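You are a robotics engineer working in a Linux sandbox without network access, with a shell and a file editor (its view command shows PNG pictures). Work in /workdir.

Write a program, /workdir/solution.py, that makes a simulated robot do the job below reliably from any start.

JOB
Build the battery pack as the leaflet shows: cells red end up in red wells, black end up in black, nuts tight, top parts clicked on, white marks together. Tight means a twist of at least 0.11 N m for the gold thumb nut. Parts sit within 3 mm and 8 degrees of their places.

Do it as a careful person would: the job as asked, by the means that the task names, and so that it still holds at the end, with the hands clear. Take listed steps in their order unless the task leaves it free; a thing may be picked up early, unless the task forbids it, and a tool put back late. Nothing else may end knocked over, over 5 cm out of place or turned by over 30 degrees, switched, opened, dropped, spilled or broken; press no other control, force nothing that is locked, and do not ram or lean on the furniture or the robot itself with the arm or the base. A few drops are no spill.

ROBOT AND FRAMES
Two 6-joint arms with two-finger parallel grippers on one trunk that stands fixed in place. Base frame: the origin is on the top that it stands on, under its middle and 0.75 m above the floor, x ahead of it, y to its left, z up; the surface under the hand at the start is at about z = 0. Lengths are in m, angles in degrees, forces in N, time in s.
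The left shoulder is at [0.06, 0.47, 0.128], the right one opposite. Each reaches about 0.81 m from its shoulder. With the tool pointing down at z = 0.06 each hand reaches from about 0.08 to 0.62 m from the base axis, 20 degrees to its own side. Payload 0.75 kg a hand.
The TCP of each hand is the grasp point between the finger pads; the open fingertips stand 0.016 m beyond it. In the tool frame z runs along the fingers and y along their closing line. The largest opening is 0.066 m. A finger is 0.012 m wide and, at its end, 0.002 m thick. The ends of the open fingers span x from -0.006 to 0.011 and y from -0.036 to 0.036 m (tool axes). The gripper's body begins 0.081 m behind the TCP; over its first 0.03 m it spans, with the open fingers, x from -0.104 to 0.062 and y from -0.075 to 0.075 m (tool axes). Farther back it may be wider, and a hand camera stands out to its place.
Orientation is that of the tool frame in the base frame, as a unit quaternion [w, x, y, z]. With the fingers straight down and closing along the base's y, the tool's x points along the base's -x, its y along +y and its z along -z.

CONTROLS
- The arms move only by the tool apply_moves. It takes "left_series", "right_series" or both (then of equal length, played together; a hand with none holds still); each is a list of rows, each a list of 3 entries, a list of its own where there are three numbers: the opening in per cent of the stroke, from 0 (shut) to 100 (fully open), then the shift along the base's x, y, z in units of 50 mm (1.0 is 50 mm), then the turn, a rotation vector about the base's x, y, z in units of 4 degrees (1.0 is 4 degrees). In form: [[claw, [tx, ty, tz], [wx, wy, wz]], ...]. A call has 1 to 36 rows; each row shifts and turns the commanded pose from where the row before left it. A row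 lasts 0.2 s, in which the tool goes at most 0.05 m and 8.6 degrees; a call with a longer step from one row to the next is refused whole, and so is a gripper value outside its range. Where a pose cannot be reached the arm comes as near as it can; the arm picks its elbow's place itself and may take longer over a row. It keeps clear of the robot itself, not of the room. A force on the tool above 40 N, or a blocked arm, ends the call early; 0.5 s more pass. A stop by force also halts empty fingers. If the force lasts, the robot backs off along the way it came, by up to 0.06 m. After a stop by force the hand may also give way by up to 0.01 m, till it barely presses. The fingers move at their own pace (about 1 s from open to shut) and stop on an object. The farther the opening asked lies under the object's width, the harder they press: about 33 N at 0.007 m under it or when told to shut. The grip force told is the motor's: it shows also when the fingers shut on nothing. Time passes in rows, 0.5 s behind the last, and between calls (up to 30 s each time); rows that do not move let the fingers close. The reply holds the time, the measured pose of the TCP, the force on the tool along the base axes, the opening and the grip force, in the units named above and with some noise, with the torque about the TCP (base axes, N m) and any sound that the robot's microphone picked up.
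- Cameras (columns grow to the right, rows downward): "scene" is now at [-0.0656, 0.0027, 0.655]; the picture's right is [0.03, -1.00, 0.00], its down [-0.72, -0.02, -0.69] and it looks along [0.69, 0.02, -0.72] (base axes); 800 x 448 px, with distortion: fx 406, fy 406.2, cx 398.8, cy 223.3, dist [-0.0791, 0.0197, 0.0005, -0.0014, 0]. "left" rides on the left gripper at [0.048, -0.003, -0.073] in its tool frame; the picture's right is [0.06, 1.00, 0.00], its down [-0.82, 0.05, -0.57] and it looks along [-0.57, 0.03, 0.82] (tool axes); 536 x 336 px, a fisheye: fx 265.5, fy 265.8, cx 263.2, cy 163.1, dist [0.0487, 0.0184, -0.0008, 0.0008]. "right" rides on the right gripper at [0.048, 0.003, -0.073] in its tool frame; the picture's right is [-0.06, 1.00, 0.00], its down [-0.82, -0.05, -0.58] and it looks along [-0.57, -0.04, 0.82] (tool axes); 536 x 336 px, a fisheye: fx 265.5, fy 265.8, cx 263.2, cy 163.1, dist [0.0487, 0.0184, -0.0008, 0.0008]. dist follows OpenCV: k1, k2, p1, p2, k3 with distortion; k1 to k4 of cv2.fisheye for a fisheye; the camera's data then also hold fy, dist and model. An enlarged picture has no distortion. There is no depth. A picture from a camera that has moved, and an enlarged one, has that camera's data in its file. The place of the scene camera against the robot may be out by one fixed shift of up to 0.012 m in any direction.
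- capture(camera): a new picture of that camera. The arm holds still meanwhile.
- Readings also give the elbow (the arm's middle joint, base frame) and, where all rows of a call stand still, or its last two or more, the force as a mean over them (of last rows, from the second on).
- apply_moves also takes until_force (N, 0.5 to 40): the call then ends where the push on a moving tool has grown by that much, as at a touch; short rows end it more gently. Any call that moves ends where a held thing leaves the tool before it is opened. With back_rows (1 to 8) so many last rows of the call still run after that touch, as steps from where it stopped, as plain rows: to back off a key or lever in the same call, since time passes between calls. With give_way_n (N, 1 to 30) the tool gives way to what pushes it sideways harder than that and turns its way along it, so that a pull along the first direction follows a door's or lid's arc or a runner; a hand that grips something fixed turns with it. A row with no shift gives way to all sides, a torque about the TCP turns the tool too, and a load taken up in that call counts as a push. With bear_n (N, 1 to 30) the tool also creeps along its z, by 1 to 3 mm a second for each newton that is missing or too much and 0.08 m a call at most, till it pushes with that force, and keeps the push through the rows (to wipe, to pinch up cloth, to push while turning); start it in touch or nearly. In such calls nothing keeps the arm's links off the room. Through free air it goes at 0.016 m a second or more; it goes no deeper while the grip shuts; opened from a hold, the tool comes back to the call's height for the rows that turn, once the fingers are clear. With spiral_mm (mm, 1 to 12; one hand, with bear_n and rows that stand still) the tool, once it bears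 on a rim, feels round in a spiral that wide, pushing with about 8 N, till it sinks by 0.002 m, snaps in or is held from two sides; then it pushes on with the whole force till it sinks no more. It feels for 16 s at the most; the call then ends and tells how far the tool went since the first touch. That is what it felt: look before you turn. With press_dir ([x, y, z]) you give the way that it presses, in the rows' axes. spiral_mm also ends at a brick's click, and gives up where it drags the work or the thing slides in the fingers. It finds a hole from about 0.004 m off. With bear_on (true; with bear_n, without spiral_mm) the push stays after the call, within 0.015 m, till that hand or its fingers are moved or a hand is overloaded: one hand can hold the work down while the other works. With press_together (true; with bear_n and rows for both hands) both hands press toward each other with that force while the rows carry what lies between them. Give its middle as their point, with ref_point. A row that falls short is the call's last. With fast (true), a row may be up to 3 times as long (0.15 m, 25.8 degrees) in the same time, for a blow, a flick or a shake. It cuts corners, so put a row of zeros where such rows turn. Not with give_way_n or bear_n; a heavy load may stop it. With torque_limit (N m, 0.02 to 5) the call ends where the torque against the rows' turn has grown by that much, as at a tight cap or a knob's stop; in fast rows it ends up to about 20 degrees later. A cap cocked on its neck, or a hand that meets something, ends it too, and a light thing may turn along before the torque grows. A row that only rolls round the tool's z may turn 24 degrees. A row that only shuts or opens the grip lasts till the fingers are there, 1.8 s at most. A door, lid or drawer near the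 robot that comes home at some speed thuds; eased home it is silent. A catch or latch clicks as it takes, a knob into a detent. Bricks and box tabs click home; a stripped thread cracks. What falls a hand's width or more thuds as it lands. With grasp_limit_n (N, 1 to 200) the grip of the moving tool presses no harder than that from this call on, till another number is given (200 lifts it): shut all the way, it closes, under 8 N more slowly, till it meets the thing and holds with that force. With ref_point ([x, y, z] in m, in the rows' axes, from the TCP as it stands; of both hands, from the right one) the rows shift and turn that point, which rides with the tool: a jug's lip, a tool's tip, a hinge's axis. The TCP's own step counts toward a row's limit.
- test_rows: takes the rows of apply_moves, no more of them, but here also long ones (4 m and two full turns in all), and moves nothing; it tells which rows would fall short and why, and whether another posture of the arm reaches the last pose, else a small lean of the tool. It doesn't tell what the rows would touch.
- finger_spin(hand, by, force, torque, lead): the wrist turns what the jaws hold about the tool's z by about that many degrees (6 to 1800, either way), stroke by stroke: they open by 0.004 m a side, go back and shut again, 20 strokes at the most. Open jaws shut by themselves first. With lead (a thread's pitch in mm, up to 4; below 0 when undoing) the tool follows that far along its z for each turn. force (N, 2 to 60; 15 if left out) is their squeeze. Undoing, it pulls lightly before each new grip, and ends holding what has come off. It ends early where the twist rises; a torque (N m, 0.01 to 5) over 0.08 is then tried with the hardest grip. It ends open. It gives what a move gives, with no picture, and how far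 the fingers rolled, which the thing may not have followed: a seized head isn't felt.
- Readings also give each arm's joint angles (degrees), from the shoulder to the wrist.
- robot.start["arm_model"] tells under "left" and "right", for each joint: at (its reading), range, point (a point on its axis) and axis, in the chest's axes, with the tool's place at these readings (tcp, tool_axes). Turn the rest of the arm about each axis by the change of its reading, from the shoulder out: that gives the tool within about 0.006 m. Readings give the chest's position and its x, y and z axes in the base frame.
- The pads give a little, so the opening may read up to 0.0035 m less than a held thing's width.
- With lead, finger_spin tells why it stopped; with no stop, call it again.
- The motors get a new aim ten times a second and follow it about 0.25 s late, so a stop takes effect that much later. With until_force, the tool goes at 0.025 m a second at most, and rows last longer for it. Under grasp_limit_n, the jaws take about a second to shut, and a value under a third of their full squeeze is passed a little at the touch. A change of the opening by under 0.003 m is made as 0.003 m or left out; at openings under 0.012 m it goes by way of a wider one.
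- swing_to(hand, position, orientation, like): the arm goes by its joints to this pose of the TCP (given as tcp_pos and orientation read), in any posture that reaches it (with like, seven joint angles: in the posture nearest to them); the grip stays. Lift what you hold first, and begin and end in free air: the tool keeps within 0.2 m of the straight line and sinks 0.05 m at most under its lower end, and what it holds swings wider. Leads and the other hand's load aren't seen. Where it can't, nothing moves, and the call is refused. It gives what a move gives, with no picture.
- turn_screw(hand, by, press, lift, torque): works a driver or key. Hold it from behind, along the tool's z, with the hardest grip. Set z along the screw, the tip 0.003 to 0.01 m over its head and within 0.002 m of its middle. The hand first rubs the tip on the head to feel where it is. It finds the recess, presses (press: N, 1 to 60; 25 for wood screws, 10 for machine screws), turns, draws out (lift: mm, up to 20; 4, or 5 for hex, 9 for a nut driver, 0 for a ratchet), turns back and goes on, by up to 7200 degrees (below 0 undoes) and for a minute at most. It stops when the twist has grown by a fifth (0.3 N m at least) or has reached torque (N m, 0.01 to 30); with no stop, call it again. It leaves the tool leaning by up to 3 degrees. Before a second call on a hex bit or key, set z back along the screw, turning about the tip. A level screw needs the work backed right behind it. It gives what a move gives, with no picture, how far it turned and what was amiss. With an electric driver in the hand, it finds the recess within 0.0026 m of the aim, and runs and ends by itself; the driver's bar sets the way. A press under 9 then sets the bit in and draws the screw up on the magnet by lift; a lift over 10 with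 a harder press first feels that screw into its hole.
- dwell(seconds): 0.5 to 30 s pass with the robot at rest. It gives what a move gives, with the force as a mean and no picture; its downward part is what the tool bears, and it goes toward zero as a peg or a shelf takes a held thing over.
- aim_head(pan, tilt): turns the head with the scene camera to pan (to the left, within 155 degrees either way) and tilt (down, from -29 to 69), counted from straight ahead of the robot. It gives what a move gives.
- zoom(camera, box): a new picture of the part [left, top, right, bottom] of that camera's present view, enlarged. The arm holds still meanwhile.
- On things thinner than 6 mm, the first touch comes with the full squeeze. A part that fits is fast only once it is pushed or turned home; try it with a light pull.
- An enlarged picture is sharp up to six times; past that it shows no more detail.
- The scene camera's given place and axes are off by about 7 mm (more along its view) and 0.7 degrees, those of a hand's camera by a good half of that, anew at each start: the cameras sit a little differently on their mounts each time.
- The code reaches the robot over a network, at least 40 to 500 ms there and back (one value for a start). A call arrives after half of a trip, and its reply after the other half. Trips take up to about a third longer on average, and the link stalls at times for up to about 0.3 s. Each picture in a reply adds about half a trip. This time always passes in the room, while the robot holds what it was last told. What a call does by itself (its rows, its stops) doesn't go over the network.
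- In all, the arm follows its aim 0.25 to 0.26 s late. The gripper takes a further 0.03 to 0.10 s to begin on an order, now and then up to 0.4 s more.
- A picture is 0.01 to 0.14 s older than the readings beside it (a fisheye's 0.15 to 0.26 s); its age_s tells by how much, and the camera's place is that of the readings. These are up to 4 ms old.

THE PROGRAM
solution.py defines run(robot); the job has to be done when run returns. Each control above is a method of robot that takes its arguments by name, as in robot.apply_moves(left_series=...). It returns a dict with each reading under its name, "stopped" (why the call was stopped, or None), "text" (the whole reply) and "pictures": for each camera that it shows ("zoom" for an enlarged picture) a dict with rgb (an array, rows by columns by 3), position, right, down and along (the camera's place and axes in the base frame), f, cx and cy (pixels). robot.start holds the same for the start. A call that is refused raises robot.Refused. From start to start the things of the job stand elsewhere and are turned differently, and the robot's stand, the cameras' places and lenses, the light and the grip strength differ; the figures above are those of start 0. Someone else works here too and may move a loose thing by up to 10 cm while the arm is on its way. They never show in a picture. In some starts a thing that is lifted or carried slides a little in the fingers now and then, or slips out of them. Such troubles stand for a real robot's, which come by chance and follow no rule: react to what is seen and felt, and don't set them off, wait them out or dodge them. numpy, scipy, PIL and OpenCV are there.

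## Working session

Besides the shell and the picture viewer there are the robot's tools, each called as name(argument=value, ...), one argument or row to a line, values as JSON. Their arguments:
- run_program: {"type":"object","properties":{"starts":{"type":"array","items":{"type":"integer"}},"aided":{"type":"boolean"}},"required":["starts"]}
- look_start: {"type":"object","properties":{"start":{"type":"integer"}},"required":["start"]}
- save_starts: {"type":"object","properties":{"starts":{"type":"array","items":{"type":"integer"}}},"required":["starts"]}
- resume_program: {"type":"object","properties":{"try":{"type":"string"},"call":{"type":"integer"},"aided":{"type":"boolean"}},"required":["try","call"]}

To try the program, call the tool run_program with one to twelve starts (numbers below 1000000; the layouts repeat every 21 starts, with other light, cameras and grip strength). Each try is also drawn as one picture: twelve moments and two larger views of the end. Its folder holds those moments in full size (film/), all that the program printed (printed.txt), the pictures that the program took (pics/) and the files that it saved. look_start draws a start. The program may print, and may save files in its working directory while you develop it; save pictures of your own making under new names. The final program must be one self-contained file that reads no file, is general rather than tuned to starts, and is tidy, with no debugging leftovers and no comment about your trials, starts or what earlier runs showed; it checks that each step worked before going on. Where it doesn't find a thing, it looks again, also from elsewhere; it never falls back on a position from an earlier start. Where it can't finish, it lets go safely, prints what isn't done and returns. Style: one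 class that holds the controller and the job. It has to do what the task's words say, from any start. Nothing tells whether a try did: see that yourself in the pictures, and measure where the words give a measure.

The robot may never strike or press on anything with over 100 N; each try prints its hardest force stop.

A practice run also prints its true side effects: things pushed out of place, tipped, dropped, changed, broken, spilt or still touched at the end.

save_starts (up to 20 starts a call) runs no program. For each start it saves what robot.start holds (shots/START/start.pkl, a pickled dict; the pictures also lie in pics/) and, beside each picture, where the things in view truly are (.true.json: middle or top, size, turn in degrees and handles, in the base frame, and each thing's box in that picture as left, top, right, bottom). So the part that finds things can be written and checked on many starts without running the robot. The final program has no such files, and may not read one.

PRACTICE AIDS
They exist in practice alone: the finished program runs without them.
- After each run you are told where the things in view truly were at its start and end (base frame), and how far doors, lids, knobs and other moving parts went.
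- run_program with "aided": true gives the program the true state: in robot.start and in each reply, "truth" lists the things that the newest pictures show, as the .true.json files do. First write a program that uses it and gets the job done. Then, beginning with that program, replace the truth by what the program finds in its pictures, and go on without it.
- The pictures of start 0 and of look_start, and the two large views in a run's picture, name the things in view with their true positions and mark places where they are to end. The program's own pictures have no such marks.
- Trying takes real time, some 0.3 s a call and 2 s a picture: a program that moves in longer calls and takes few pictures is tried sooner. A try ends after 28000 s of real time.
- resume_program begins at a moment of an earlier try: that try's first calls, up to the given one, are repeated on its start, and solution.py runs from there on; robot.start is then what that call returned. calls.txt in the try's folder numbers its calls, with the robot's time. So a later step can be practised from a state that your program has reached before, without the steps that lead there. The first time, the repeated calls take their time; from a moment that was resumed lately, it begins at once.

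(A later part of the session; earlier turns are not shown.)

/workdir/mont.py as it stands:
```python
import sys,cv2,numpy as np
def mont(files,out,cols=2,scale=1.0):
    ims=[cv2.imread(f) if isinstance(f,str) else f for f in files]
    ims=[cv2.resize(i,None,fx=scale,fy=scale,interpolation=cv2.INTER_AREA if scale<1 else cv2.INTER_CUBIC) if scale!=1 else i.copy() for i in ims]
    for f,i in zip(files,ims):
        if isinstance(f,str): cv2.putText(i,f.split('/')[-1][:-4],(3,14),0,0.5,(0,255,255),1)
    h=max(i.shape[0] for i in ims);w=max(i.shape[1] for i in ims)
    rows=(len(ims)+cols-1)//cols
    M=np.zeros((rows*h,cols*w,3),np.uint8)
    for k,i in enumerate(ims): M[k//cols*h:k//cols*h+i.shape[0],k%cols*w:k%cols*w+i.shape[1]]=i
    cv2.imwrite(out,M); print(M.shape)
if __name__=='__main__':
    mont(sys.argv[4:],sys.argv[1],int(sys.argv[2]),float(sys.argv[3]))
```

View /workdir/v/a.png

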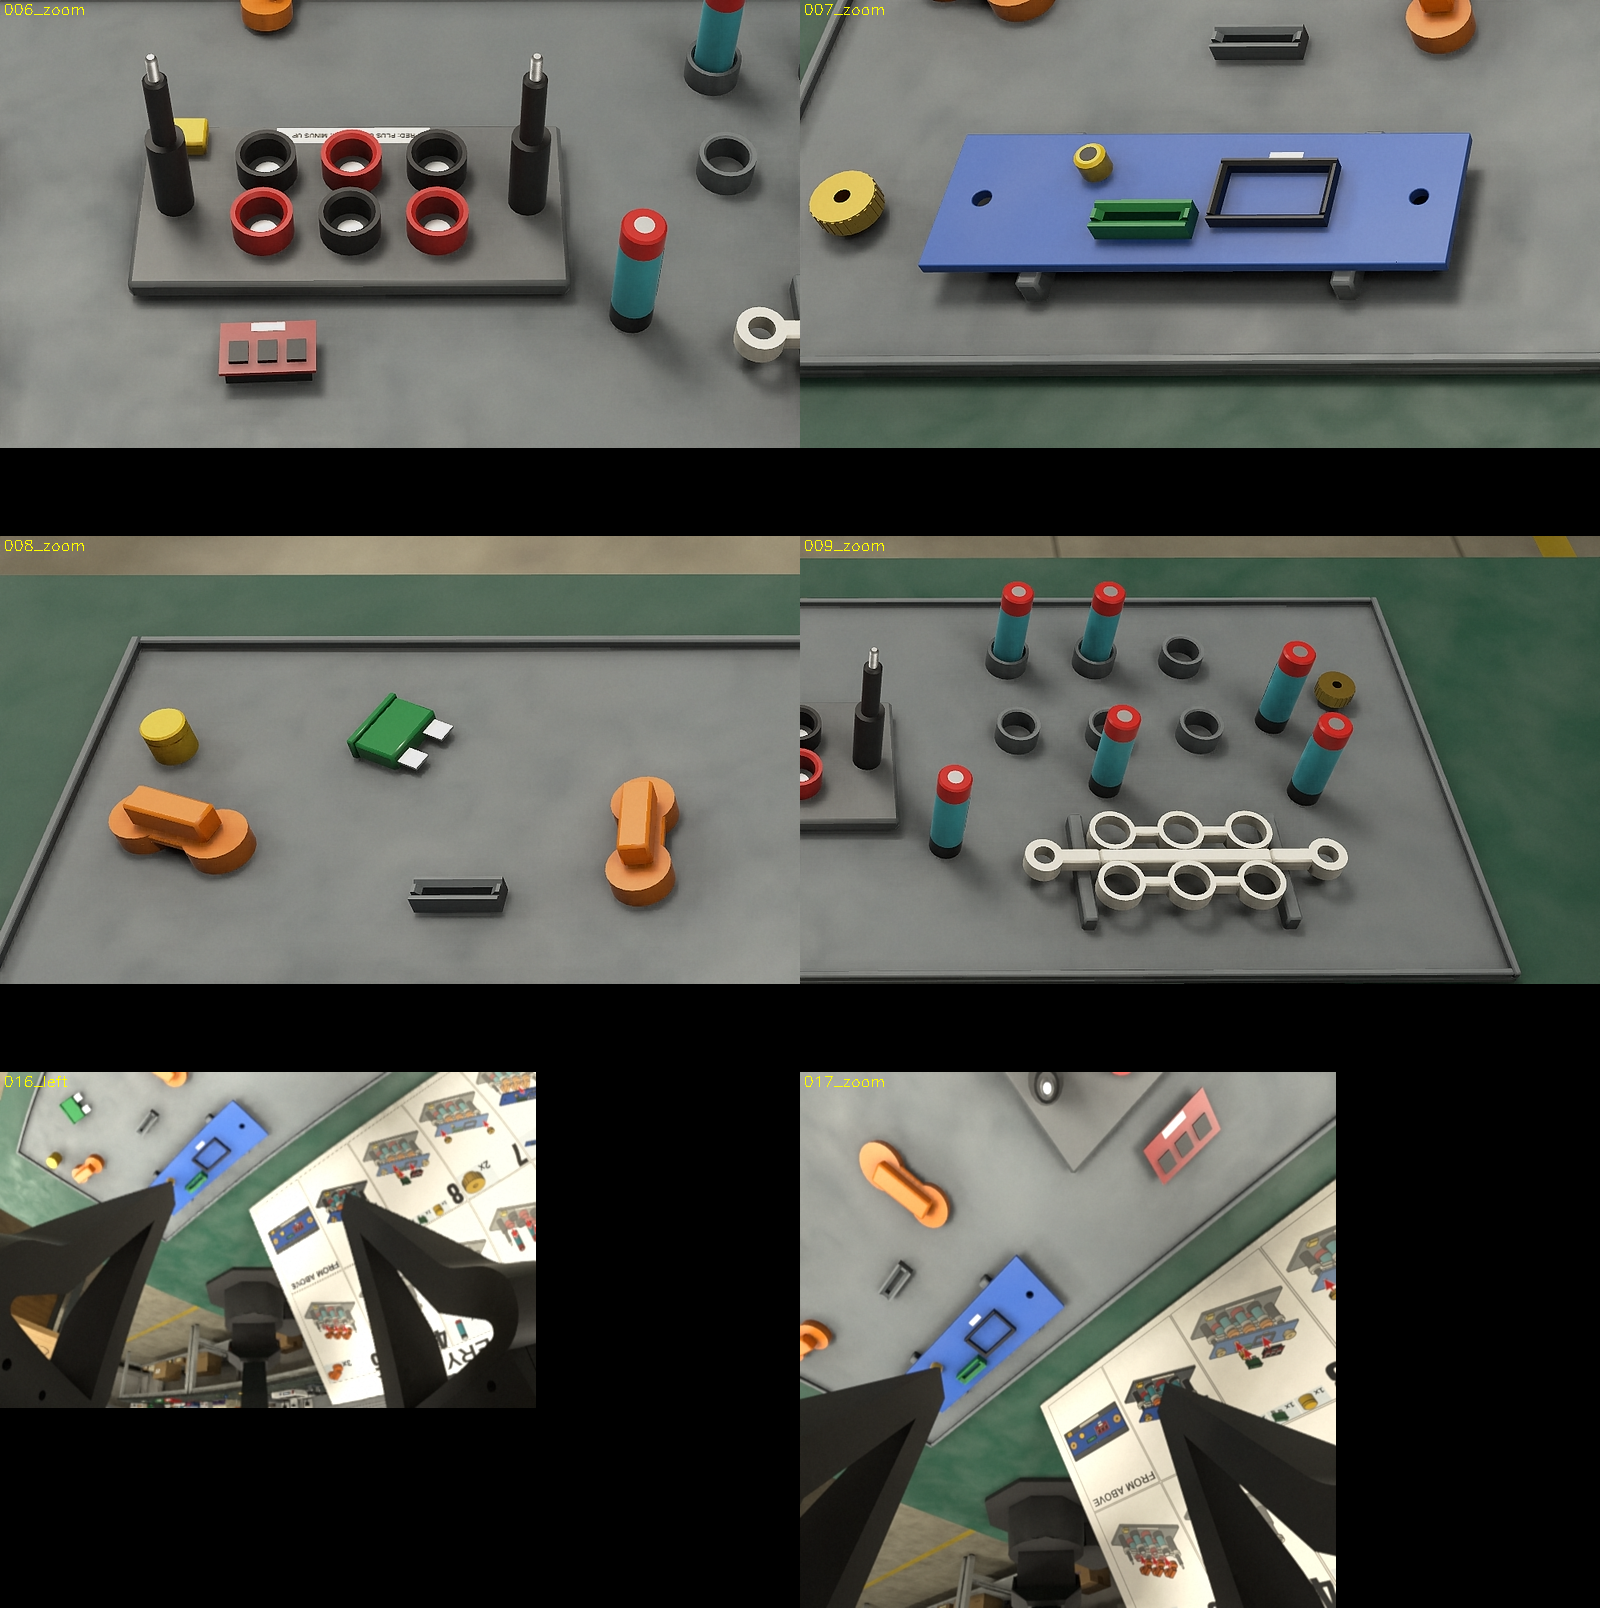

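```bash
cd /workdir; cat > solution.py <<'E'
import numpy as np, cv2
from scipy.spatial.transform import Rotation as Rot
def q2R(q): return Rot.from_quat([q[1],q[2],q[3],q[0]]).as_matrix()
DOWN=np.diag([-1.,1,-1])
def Rz(a): return Rot.from_euler('z',a,degrees=True).as_matrix()
def Ry(a): return Rot.from_euler('y',a,degrees=True).as_matrix()
def run(robot):
    st=robot.start
    def go(hand,p,R,g=100):
        nonlocal st
        p0=np.array(st[hand+'_tcp_pos']);R0=q2R(st[hand+'_orientation'])
        d=np.array(p)-p0; w=Rot.from_matrix(R@R0.T).as_rotvec(degrees=True)
        n=int(max(1,np.ceil(np.linalg.norm(d)/0.04),np.ceil(np.linalg.norm(w)/8)))
        st=robot.apply_moves(**{hand+'_series':[[g,list(d/n/0.05),list(w/n/4)]]*n})
        print([l for l in st['text'].split('\n') if l.startswith(hand)])
    go('right',[0.3,-0.6,0.25],DOWN)
    go('left',[0.40,0.3,0.25],Rz(-90)@DOWN)
    go('left',[0.36,0.22,0.25],Rz(-175)@Ry(-15)@DOWN,0)
    for y in (0.24,0.14,0.04,-0.05):
      for x,z in ((0.30,0.30),(0.32,0.2)):
        go('left',[x,y,z],Rz(-175)@Ry(-15)@DOWN,100)
        robot.capture(camera='left')
        r=robot.zoom(camera='left',box=[188,20,348,180])
        r=robot.zoom(camera='left',box=[188,150,348,310])
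E
```

```text
(no output)
```

run_program(
  starts=[0],
)

```text
start 0: the program ran to its end; ended at 20 s after 35 calls; force stops 0; side effects: none; picture: runs/004_start0/film.png
truly, at the start (base frame, m): pack cell middle [0.525, -0.14, 0.038], turned 90.0 degrees; pack cell middle [0.525, -0.195, 0.038], turned 90.0 degrees; pack cell middle [0.476, -0.297, 0.038], turned 104.0 degrees; pack cell middle [0.386, -0.091, 0.038], turned 46.0 degrees; pack cell middle [0.428, -0.188, 0.038], turned 61.0 degrees; pack cell middle [0.422, -0.304, 0.038], turned 133.0 degrees; cell spacer frame middle [0.365, -0.22, 0.022], turned 90.0 degrees; cell link middle [0.466, 0.213, 0.016], turned -84.0 degrees; cell link middle [0.58, 0.068, 0.015], turned -112.0 degrees; cell link middle [0.471, 0.395, 0.016], turned 162.0 degrees; pack cover middle [0.36, 0.28, 0.025], turned 90.0 degrees; gold thumb nut middle [0.495, -0.339, 0.012], turned -142.0 degrees; gold thumb nut middle [0.363, 0.41, 0.012], turned 16.0 degrees; balance module middle [0.363, 0.063, 0.011], turned 92.0 degrees; green plug-in fuse middle [0.522, 0.32, 0.01], turned 157.0 degrees; yellow dust cap middle [0.519, 0.414, 0.013], turned 89.0 degrees
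truly, at the end (base frame, m): pack cell middle [0.525, -0.14, 0.038], turned 90.0 degrees; pack cell middle [0.525, -0.195, 0.038], turned 90.0 degrees; pack cell middle [0.476, -0.297, 0.038], turned 104.0 degrees; pack cell middle [0.386, -0.091, 0.038], turned 46.0 degrees; pack cell middle [0.428, -0.188, 0.038], turned 61.0 degrees; pack cell middle [0.422, -0.304, 0.038], turned 133.0 degrees; cell spacer frame middle [0.365, -0.22, 0.022], turned 90.0 degrees; cell link middle [0.466, 0.213, 0.016], turned -84.0 degrees; cell link middle [0.58, 0.068, 0.015], turned -112.0 degrees; pack cover middle [0.36, 0.28, 0.025], turned 90.0 degrees; gold thumb nut middle [0.495, -0.339, 0.012], turned -142.0 degrees; balance module middle [0.363, 0.063, 0.011], turned 92.0 degrees; green plug-in fuse middle [0.522, 0.32, 0.01], turned 157.0 degrees; battery pack leaflet middle [0.164, 0.082, 0.133], turned 92.0 degrees; cell holder middle [0.44, 0.03, 0.058], turned 90.0 degrees; battery kit tray middle [0.44, 0.03, 0.01], turned 90.0 degrees
.0, 12.8, 116.7, -121.4]', 'left_elbow: [0.16, 0.356, 0.3939]', "left joints allow a turn about the tool's z of: [50.0, -290.0]"]
['left_tcp_pos: [0.3217, 0.1407, 0.2025]', 'left_orientation: [0.005, 0.99, 0.042, -0.131]', 'left_wrist_force: [6.0, -5.9, 4.5]', 'left_moment: [0.24, 0.11, -0.03]', 'left_opening: 0.066', 'left_gripper_force: 0.1', 'left_joint angles: [46.0, 18.5, 0.0, 71.1, 11.8, 99.9, -128.0]', 'left_elbow: [0.1652, 0.3609, 0.3939]', "left joints allow a turn about the tool's z of: [40.0, -300.0]"]
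['left_tcp_pos: [0.3073, 0.0664, 0.2744]', 'left_orientation: [0.007, 0.991, 0.043, -0.13]', 'left_wrist_force: [-11.8, 16.0, -10.8]', 'left_moment: [-0.21, -0.24, 0.12]', 'left_opening: 0.066', 'left_gripper_force: 0.0', 'left_joint angles: [53.2, 38.7, 0.0, 22.9, 15.6, 125.3, -113.5]', 'left_elbow: [0.2001, 0.2831, 0.3252]', 'left hand out of reach, approached as far as the arm can: row 4 (row 4: joint 5 at its end (1 is at the shoulder); short by 0.034 m and 0.0 degrees)', "left joints allow a turn about the tool's z of: [60.0, -280.0]"]
['left_tcp_pos: [0.3177, 0.0425, 0.2019]', 'left_orientation: [0.004, 0.99, 0.046, -0.13]', 'left_wrist_force: [6.2, -8.4, 6.4]', 'left_moment: [0.17, 0.24, -0.07]', 'left_opening: 0.066', 'left_gripper_force: 0.0', 'left_joint angles: [53.9, 38.1, 0.0, 38.8, 13.6, 110.5, -116.9]', 'left_elbow: [0.1971, 0.2828, 0.327]', "left joints allow a turn about the tool's z of: [50.0, -290.0]"]
['left_tcp_pos: [0.3177, 0.0281, 0.2172]', 'left_orientation: [0.004, 0.991, 0.046, -0.129]', 'left_wrist_force: [-6.5, 9.1, -1.9]', 'left_moment: [-0.2, -0.25, 0.11]', 'left_opening: 0.066', 'left_gripper_force: 0.1', 'left_joint angles: [54.8, 49.0, 0.0, 15.2, 15.1, 122.5, -112.5]', 'left_elbow: [0.213, 0.2531, 0.2799]', 'left hand out of reach, approached as far as the arm can: row 1 (row 1: the arm is stretched; short by 0.012 m and 0.0 degrees)', "left joints allow a turn about the tool's z of: [60.0, -280.0]"]
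['left_tcp_pos: [0.3177, 0.0279, 0.2175]', 'left_orientation: [0.005, 0.991, 0.047, -0.129]', 'left_wrist_force: [-5.3, 6.2, -1.3]', 'left_moment: [-0.26, -0.29, 0.13]', 'left_opening: 0.066', 'left_gripper_force: 0.1', 'left_joint angles: [54.8, 49.4, 0.0, 14.4, 15.2, 122.9, -112.3]', 'left_elbow: [0.2129, 0.2521, 0.2783]', 'left hand out of reach, approached as far as the arm can: row 1 (row 1: the arm is stretched; short by 0.026 m and 0.0 degrees)', "left joints allow a turn about the tool's z of: [60.0, -280.0]"]
```

```bash
cd /workdir; P=runs/004_start0/pics; ls $P/*.png | tr '\n' ' '; python3 - <<'E'
import glob,cv2
from mont import mont
fs=sorted(glob.glob('runs/004_start0/pics/*_left.png'))[1:7]
mont([cv2.rotate(cv2.imread(f),cv2.ROTATE_180) for f in fs],'v/a.png',2,1.5)
E
```

```text
runs/004_start0/pics/000_left.png runs/004_start0/pics/000_right.png runs/004_start0/pics/000_scene.png runs/004_start0/pics/006_left.png runs/004_start0/pics/007_zoom.png runs/004_start0/pics/008_zoom.png runs/004_start0/pics/011_left.png runs/004_start0/pics/012_zoom.png runs/004_start0/pics/013_zoom.png runs/004_start0/pics/015_left.png runs/004_start0/pics/016_zoom.png runs/004_start0/pics/017_zoom.png runs/004_start0/pics/019_left.png runs/004_start0/pics/020_zoom.png runs/004_start0/pics/021_zoom.png runs/004_start0/pics/023_left.png runs/004_start0/pics/024_zoom.png runs/004_start0/pics/025_zoom.png runs/004_start0/pics/028_left.png runs/004_start0/pics/029_zoom.png runs/004_start0/pics/030_zoom.png runs/004_start0/pics/032_left.png runs/004_start0/pics/033_zoom.png runs/004_start0/pics/034_zoom.png runs/004_start0/pics/036_left.png runs/004_start0/pics/037_zoom.png runs/004_start0/pics/038_zoom.png (1512, 1608, 3)
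```

View /workdir/v/a.png

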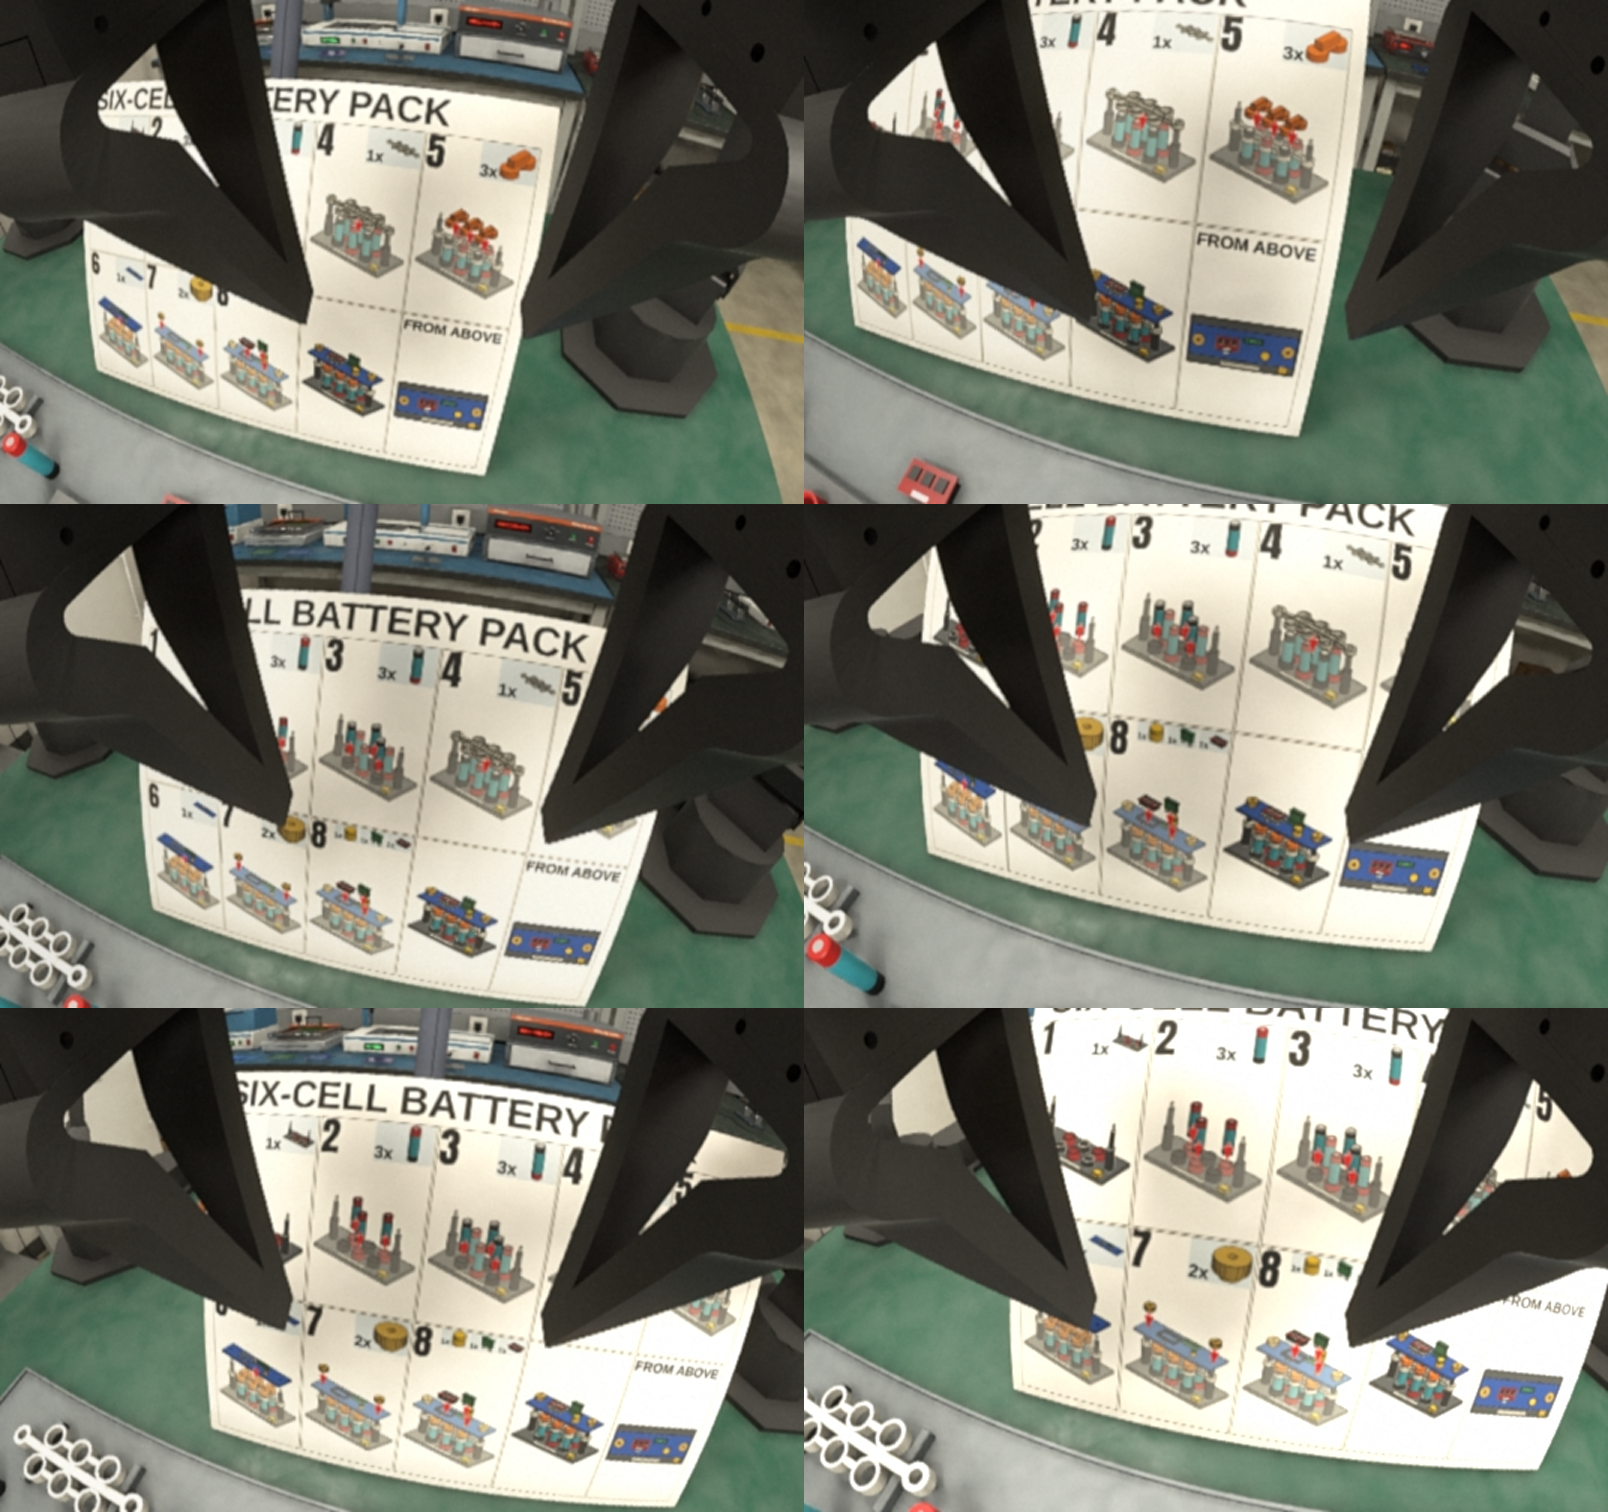

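```bash
cd /workdir; python3 - <<'E'
import glob,cv2
from mont import mont
fs=[f'runs/004_start0/pics/{n:03d}_zoom.png' for n in (12,13,20,21,29,30)]
mont([cv2.rotate(cv2.imread(f),cv2.ROTATE_180) for f in fs],'v/a.png',2,1.3)
E
```

```text
(2091, 1394, 3)
```

View /workdir/v/a.png

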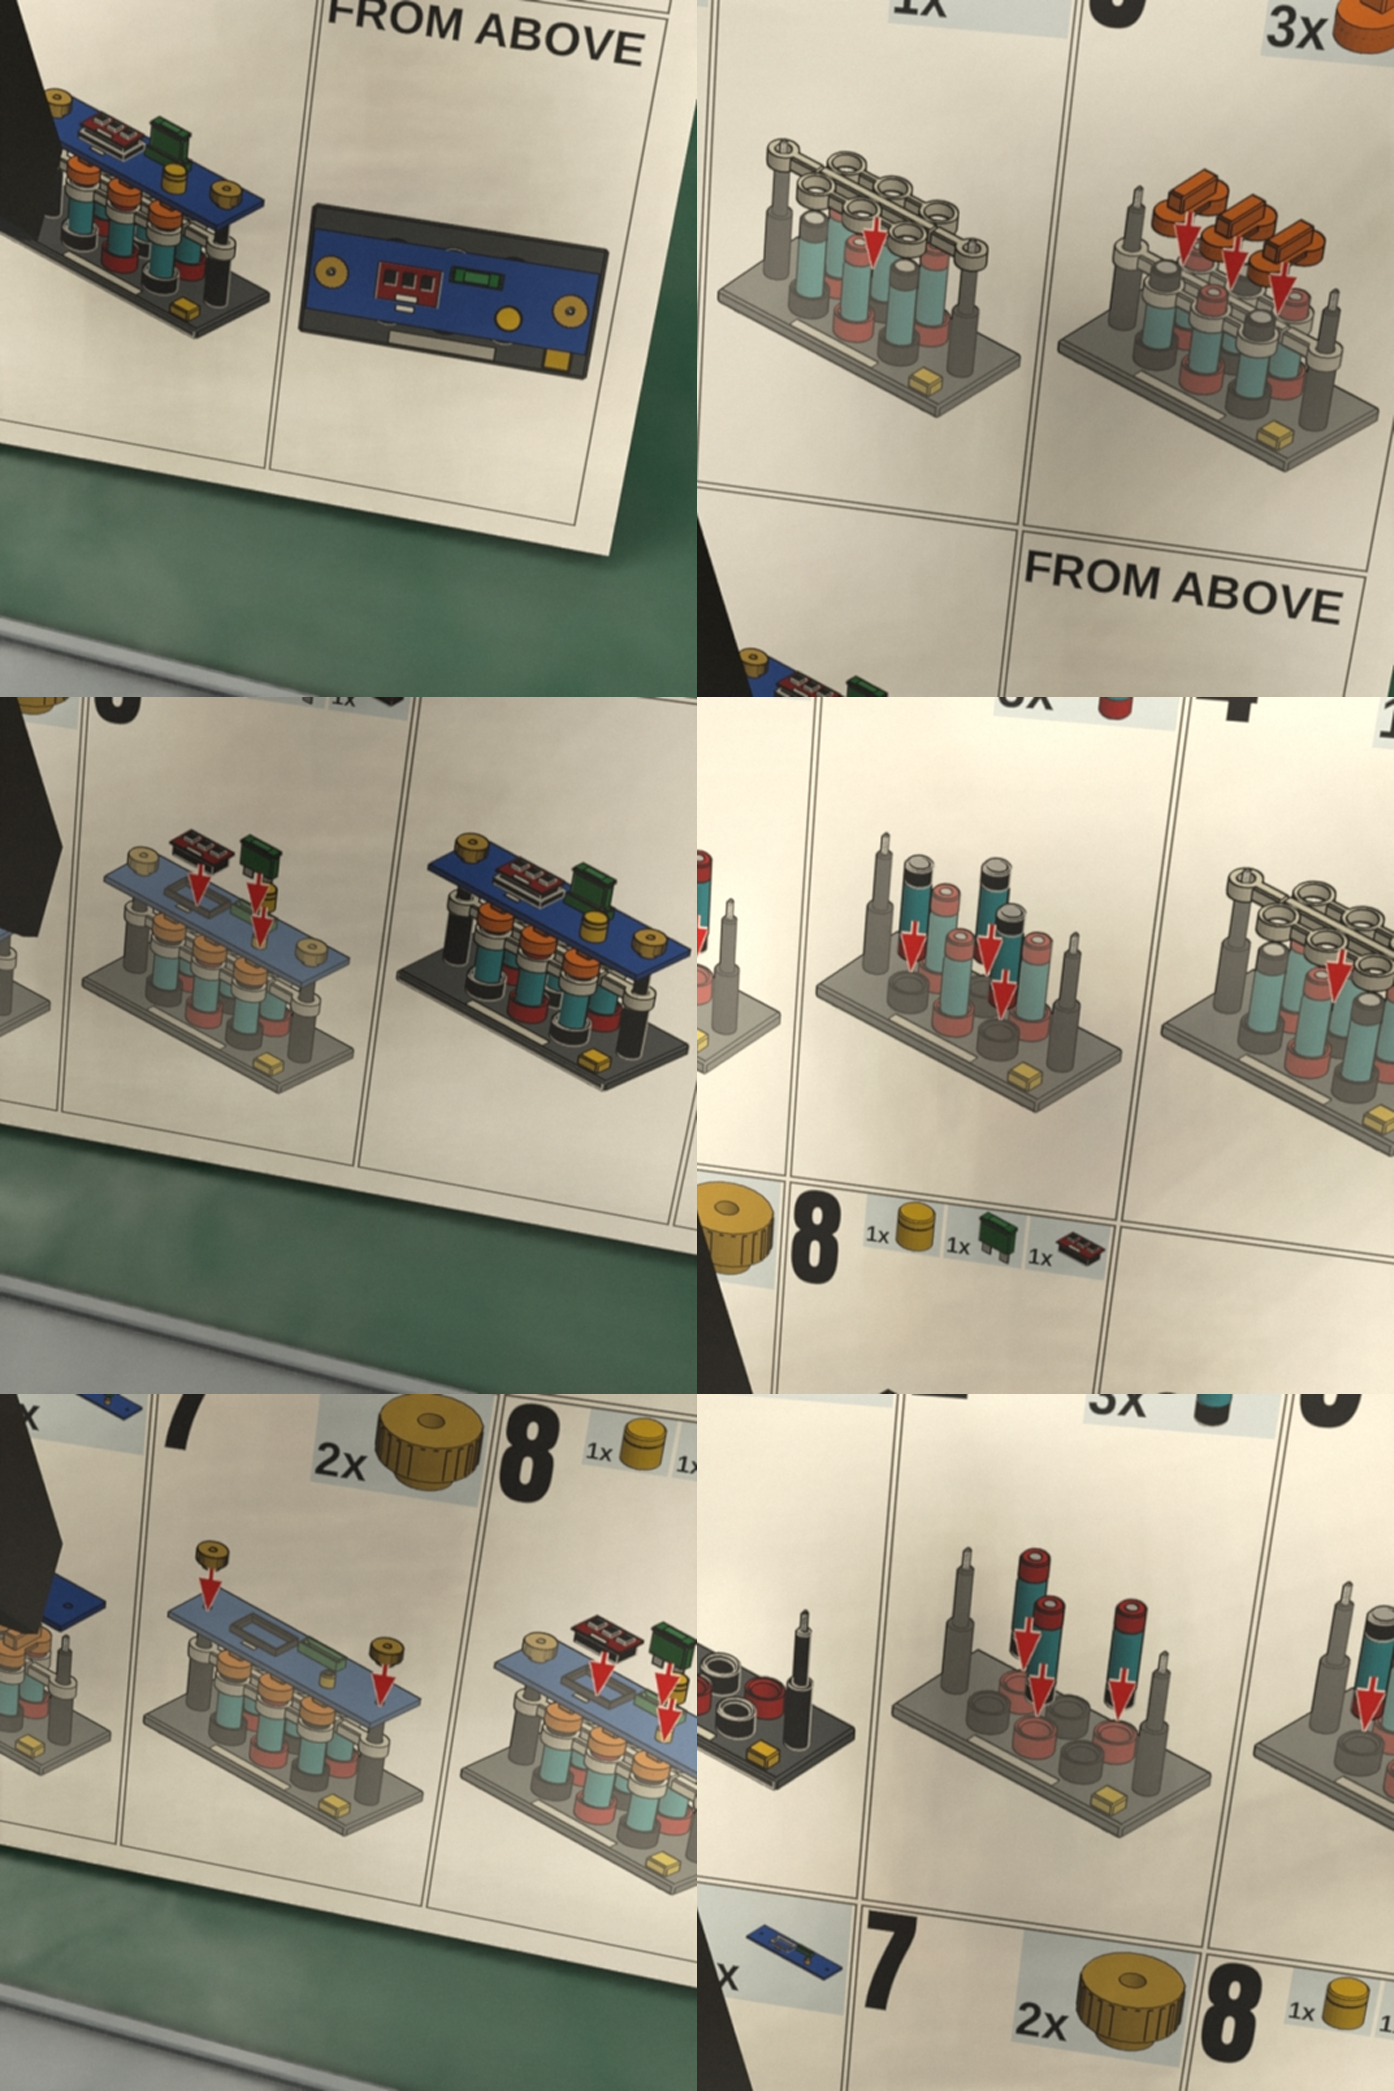

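```bash
mkdir -p /workdir/dev && cd /workdir/dev && cat > base0.py <<'E'
import numpy as np, cv2, pickle, time
from scipy.spatial.transform import Rotation as Rot
np.set_printoptions(precision=4,suppress=True,linewidth=160)
def q2R(q): return Rot.from_quat([q[1],q[2],q[3],q[0]]).as_matrix()
DOWN=np.diag([-1.,1,-1])
def Rx(a): return Rot.from_euler('x',a,degrees=True).as_matrix()
def Ry(a): return Rot.from_euler('y',a,degrees=True).as_matrix()
def Rz(a): return Rot.from_euler('z',a,degrees=True).as_matrix()
def rv(R): return Rot.from_matrix(R).as_rotvec(degrees=True)
def ori(az,tilt,roll=0): return Rz(az)@Ry(-tilt)@DOWN@Rz(roll)
class X:
    def __init__(s,robot):
        s.r=robot; s.st=robot.start; s.log=[]
        s.cmd={h:[np.array(s.st[h+'_tcp_pos']),q2R(s.st[h+'_orientation'])] for h in ('left','right')}
        s.g={'left':100,'right':100}
    def keep(s,r,tag=''):
        if 'left_tcp_pos' in r: s.st=r
        d={k:v for k,v in r.items() if k!='pictures'}
        d['pictures']={c:{k:v for k,v in p.items() if k!='rgb'} for c,p in r.get('pictures',{}).items()}
        d['tag']=tag; d['cmd']={h:[a.copy() for a in v] for h,v in s.cmd.items()}
        s.log.append(d); return r
    def pose(s,h): return np.array(s.st[h+'_tcp_pos']),q2R(s.st[h+'_orientation'])
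    def go(s,h,p=None,R=None,g=None,step=0.04,hold=0,tag='',**kw):
        p0,R0=s.cmd[h]
        p=p0 if p is None else np.array(p,float); R=R0 if R is None else R
        if g is not None: s.g[h]=g
        d=p-p0; w=rv(R@R0.T)
        n=int(max(1,np.ceil(np.linalg.norm(d)/step),np.ceil(np.linalg.norm(w)/8)))
        rows=[[s.g[h],list(d/n/0.05),list(w/n/4)]]*n+[[s.g[h],[0,0,0],[0,0,0]]]*hold
        s.cmd[h]=[p,R]
        for i in range(0,len(rows),36):
            r=s.keep(s.r.apply_moves(**{h+'_series':rows[i:i+36]},**kw),tag)
            if r['stopped']: print('STOP',r['stopped'])
        for l in r['text'].split('\n'):
            if 'reach' in l or 'sound' in l: print(l)
        return r
    def show(s,h,tag=''):
        p,R=s.pose(h)
        print(tag,'t',s.st['t'],'p',p*1000,'err',(p-s.cmd[h][0])*1000,rv(R@s.cmd[h][1].T).round(2),'F',s.st[h+'_wrist_force'],s.st[h+'_moment'],'q',s.st[h+'_joint angles'],'o',s.st[h+'_opening'],s.st[h+'_gripper_force'])
    def zoom(s,cam,box,tag=''): return s.keep(s.r.zoom(camera=cam,box=[int(b) for b in box]),tag)
    def cap(s,cam,tag=''): 
        r=s.keep(s.r.capture(camera=cam),tag); 
        if cam=='scene': s.sc=r['pictures']['scene']
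        return r
    def zat(s,p,w=140,tag=''):
        c=s.sc; d=np.array(p)-c['position']; x,y,z=d@c['right'],d@c['down'],d@c['along']
        x/=z;y/=z;r2=x*x+y*y;k=1+c['dist'][0]*r2+c['dist'][1]*r2*r2
        u,v=c['cx']+c['f']*x*k,c['cy']+c['f']*y*k; h=w*448/800
        u=np.clip(u,w/2,800-w/2);v=np.clip(v,h/2,448-h/2)
        return s.zoom('scene',[u-w/2,v-h/2,u+w/2,v+h/2],tag)
    def save(s): pickle.dump(s.log,open('log.pkl','wb'))
E
cat > e1.py <<'E'
def run(robot):
    x=X(robot); t0=time.time()
    x.go('right',[0.3,-0.6,0.25],DOWN)
    x.keep(robot.aim_head(pan=0,tilt=45)); x.cap('scene')
    h='left'
    x.go(h,[0.40,0.15,0.2],ori(-45,30)); x.show(h,'arr')
    for i in range(4): x.go(h); x.show(h,'zero')
    for ax in range(3):
        for sg in (1,-1):
            for i in range(6):
                d=np.zeros(3);d[ax]=sg*0.001
                x.go(h,x.cmd[h][0]+d); x.show(h,f'ax{ax} {sg}')
    x.keep(robot.dwell(seconds=10)); x.show(h,'dwell')
    print('real',time.time()-t0)
    P=np.array([0.36,0.0,0.36])
    x.go(h,[0.40,0.1,0.3],ori(-60,60))
    for g in (100,0):
      for roll in ((0,45,90,135,170) if g else (135,90,0,-45,-90,-135)):
        x.go(h,P,ori(-80,90,roll),g,hold=4); x.show(h,f'roll {roll}')
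        x.zat(P+[0,0.075,0],260,tag=f'roll {roll} g {g}')
    print('real',time.time()-t0)
    x.save()
E
cat base0.py e1.py > ../solution.py
```

```text
(no output)
```

run_program(
  starts=[0],
)

```text
start 0: the program ran to its end; ended at 74 s after 68 calls; force stops 0; side effects: none; picture: runs/005_start0/film.png
truly, at the start (base frame, m): pack cell middle [0.525, -0.14, 0.038], turned 90.0 degrees; pack cell middle [0.525, -0.195, 0.038], turned 90.0 degrees; pack cell middle [0.476, -0.297, 0.038], turned 104.0 degrees; pack cell middle [0.386, -0.091, 0.038], turned 46.0 degrees; pack cell middle [0.428, -0.188, 0.038], turned 61.0 degrees; pack cell middle [0.422, -0.304, 0.038], turned 133.0 degrees; cell spacer frame middle [0.365, -0.22, 0.022], turned 90.0 degrees; cell link middle [0.466, 0.213, 0.016], turned -84.0 degrees; cell link middle [0.58, 0.068, 0.015], turned -112.0 degrees; cell link middle [0.471, 0.395, 0.016], turned 162.0 degrees; pack cover middle [0.36, 0.28, 0.025], turned 90.0 degrees; gold thumb nut middle [0.495, -0.339, 0.012], turned -142.0 degrees; gold thumb nut middle [0.363, 0.41, 0.012], turned 16.0 degrees; balance module middle [0.363, 0.063, 0.011], turned 92.0 degrees; green plug-in fuse middle [0.522, 0.32, 0.01], turned 157.0 degrees; yellow dust cap middle [0.519, 0.414, 0.013], turned 89.0 degrees
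truly, at the end (base frame, m): pack cell middle [0.525, -0.14, 0.038], turned 90.0 degrees; pack cell middle [0.525, -0.195, 0.038], turned 90.0 degrees; pack cell middle [0.476, -0.297, 0.038], turned 104.0 degrees; pack cell middle [0.386, -0.091, 0.038], turned 46.0 degrees; pack cell middle [0.428, -0.188, 0.038], turned 61.0 degrees; pack cell middle [0.422, -0.304, 0.038], turned 133.0 degrees; cell spacer frame middle [0.365, -0.22, 0.022], turned 90.0 degrees; cell link middle [0.466, 0.213, 0.016], turned -84.0 degrees; cell link middle [0.58, 0.068, 0.015], turned -112.0 degrees; cell link middle [0.471, 0.395, 0.016], turned 162.0 degrees; pack cover middle [0.36, 0.28, 0.025], turned 90.0 degrees; gold thumb nut middle [0.495, -0.339, 0.012], turned -142.0 degrees; gold thumb nut middle [0.363, 0.41, 0.012], turned 16.0 degrees; balance module middle [0.363, 0.063, 0.011], turned 92.0 degrees; green plug-in fuse middle [0.522, 0.32, 0.01], turned 157.0 degrees; yellow dust cap middle [0.519, 0.414, 0.013], turned 89.0 degrees
 2.7, 0.0, 97.8, 1.9, 50.3, -3.2] o 0.066 0.1
real 29.621267080307007
roll 0 t 51.1 p [362.9   0.3 354.8] err [ 2.9  0.3 -5.2] [ 0.75  0.64 -0.13] F [-8.4, 7.7, -2.0] [0.18, -0.09, 0.27] q [45.4, 5.9, 0.0, 96.2, 105.2, 36.2, -108.8] o 0.066 0.1
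roll 45 t 53.8 p [361.9  -0.5 354.7] err [ 1.9 -0.5 -5.3] [ 0.69  0.88 -0.75] F [-2.8, 2.3, -0.4] [0.05, -0.06, -0.04] q [45.4, 6.0, 0.0, 96.1, 105.2, 36.7, -153.6] o 0.066 0.1
left hand out of reach, approached as far as the arm can: row 4 (row 4: joint 6 at its end (1 is at the shoulder); short by 0.001 m and 6.0 degrees)
roll 90 t 55.2 p [360.2  -1.  354.3] err [ 0.2 -1.  -5.7] [-2.07 21.75 -0.9 ] F [-7.1, 6.9, -3.7] [-0.14, 0.06, -0.17] q [45.4, 6.0, 0.0, 95.6, 103.1, 36.8, -175.6] o 0.066 0.1
left hand out of reach, approached as far as the arm can: row 1 (row 1: joint 6 at its end (1 is at the shoulder); short by 0.001 m and 6.0 degrees)
roll 135 t 56.0 p [359.9  -1.6 355.9] err [-0.1 -1.6 -4.1] [-8.67 64.88 -0.1 ] F [-8.1, 8.2, -4.4] [-0.14, 0.07, -0.16] q [45.4, 6.0, 0.0, 94.9, 101.2, 36.8, -175.1] o 0.066 0.1
left hand out of reach, approached as far as the arm can: row 1 (row 1: joint 6 at its end (1 is at the shoulder); short by 0.001 m and 6.0 degrees)
roll 170 t 56.9 p [361.7  -1.7 355.6] err [ 1.7 -1.7 -4.4] [-14.37  98.17   1.52] F [-6.1, 6.6, -4.9] [-0.19, 0.11, -0.34] q [45.4, 6.0, 0.0, 94.6, 100.1, 36.3, -175.1] o 0.066 0.0
roll 135 t 59.3 p [361.6  -1.8 358.8] err [ 1.6 -1.8 -1.2] [-14.55  97.16  -0.06] F [-6.3, 5.1, -1.2] [0.15, -0.1, 0.2] q [45.2, 6.3, 0.0, 94.4, 101.8, 37.4, -142.6] o 0.0 26.1
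roll 90 t 61.9 p [362.9  -1.7 364.1] err [ 2.9 -1.7  4.1] [-16.13  96.91  -1.17] F [1.5, -1.1, 3.7] [0.09, -0.11, -0.12] q [45.2, 6.3, 0.0, 94.5, 104.8, 37.6, -100.0] o 0.0 25.6
roll 0 t 65.7 p [365.2  -3.2 355.3] err [ 5.2 -3.2 -4.7] [-17.9   97.16   0.69] F [6.1, -7.8, -0.1] [0.05, 0.11, 0.35] q [46.0, 6.3, 0.0, 96.1, 108.1, 35.1, -13.0] o 0.0 25.7
roll -45 t 68.4 p [364.9  -4.1 349.9] err [  4.9  -4.1 -10.1] [-17.21  97.93   2.37] F [4.9, -4.1, -2.4] [-0.14, 0.05, -0.19] q [46.3, 6.2, 0.0, 96.1, 105.9, 33.8, 34.3] o 0.0 26.0
roll -90 t 71.0 p [364.1  -4.6 348.5] err [  4.1  -4.6 -11.5] [-15.9   98.12   3.46] F [-1.9, 0.7, -4.8] [-0.07, 0.06, 0.12] q [46.3, 6.2, 0.0, 95.4, 102.2, 33.4, 82.8] o 0.0 25.8
roll -135 t 73.6 p [363.3  -3.5 348.2] err [  3.3  -3.5 -11.8] [-14.93  98.08   3.15] F [-2.4, 1.1, -5.3] [0.01, 0.09, 0.34] q [46.0, 6.1, 0.0, 95.3, 100.8, 34.3, 128.9] o 0.0 25.4
real 53.84055995941162
```

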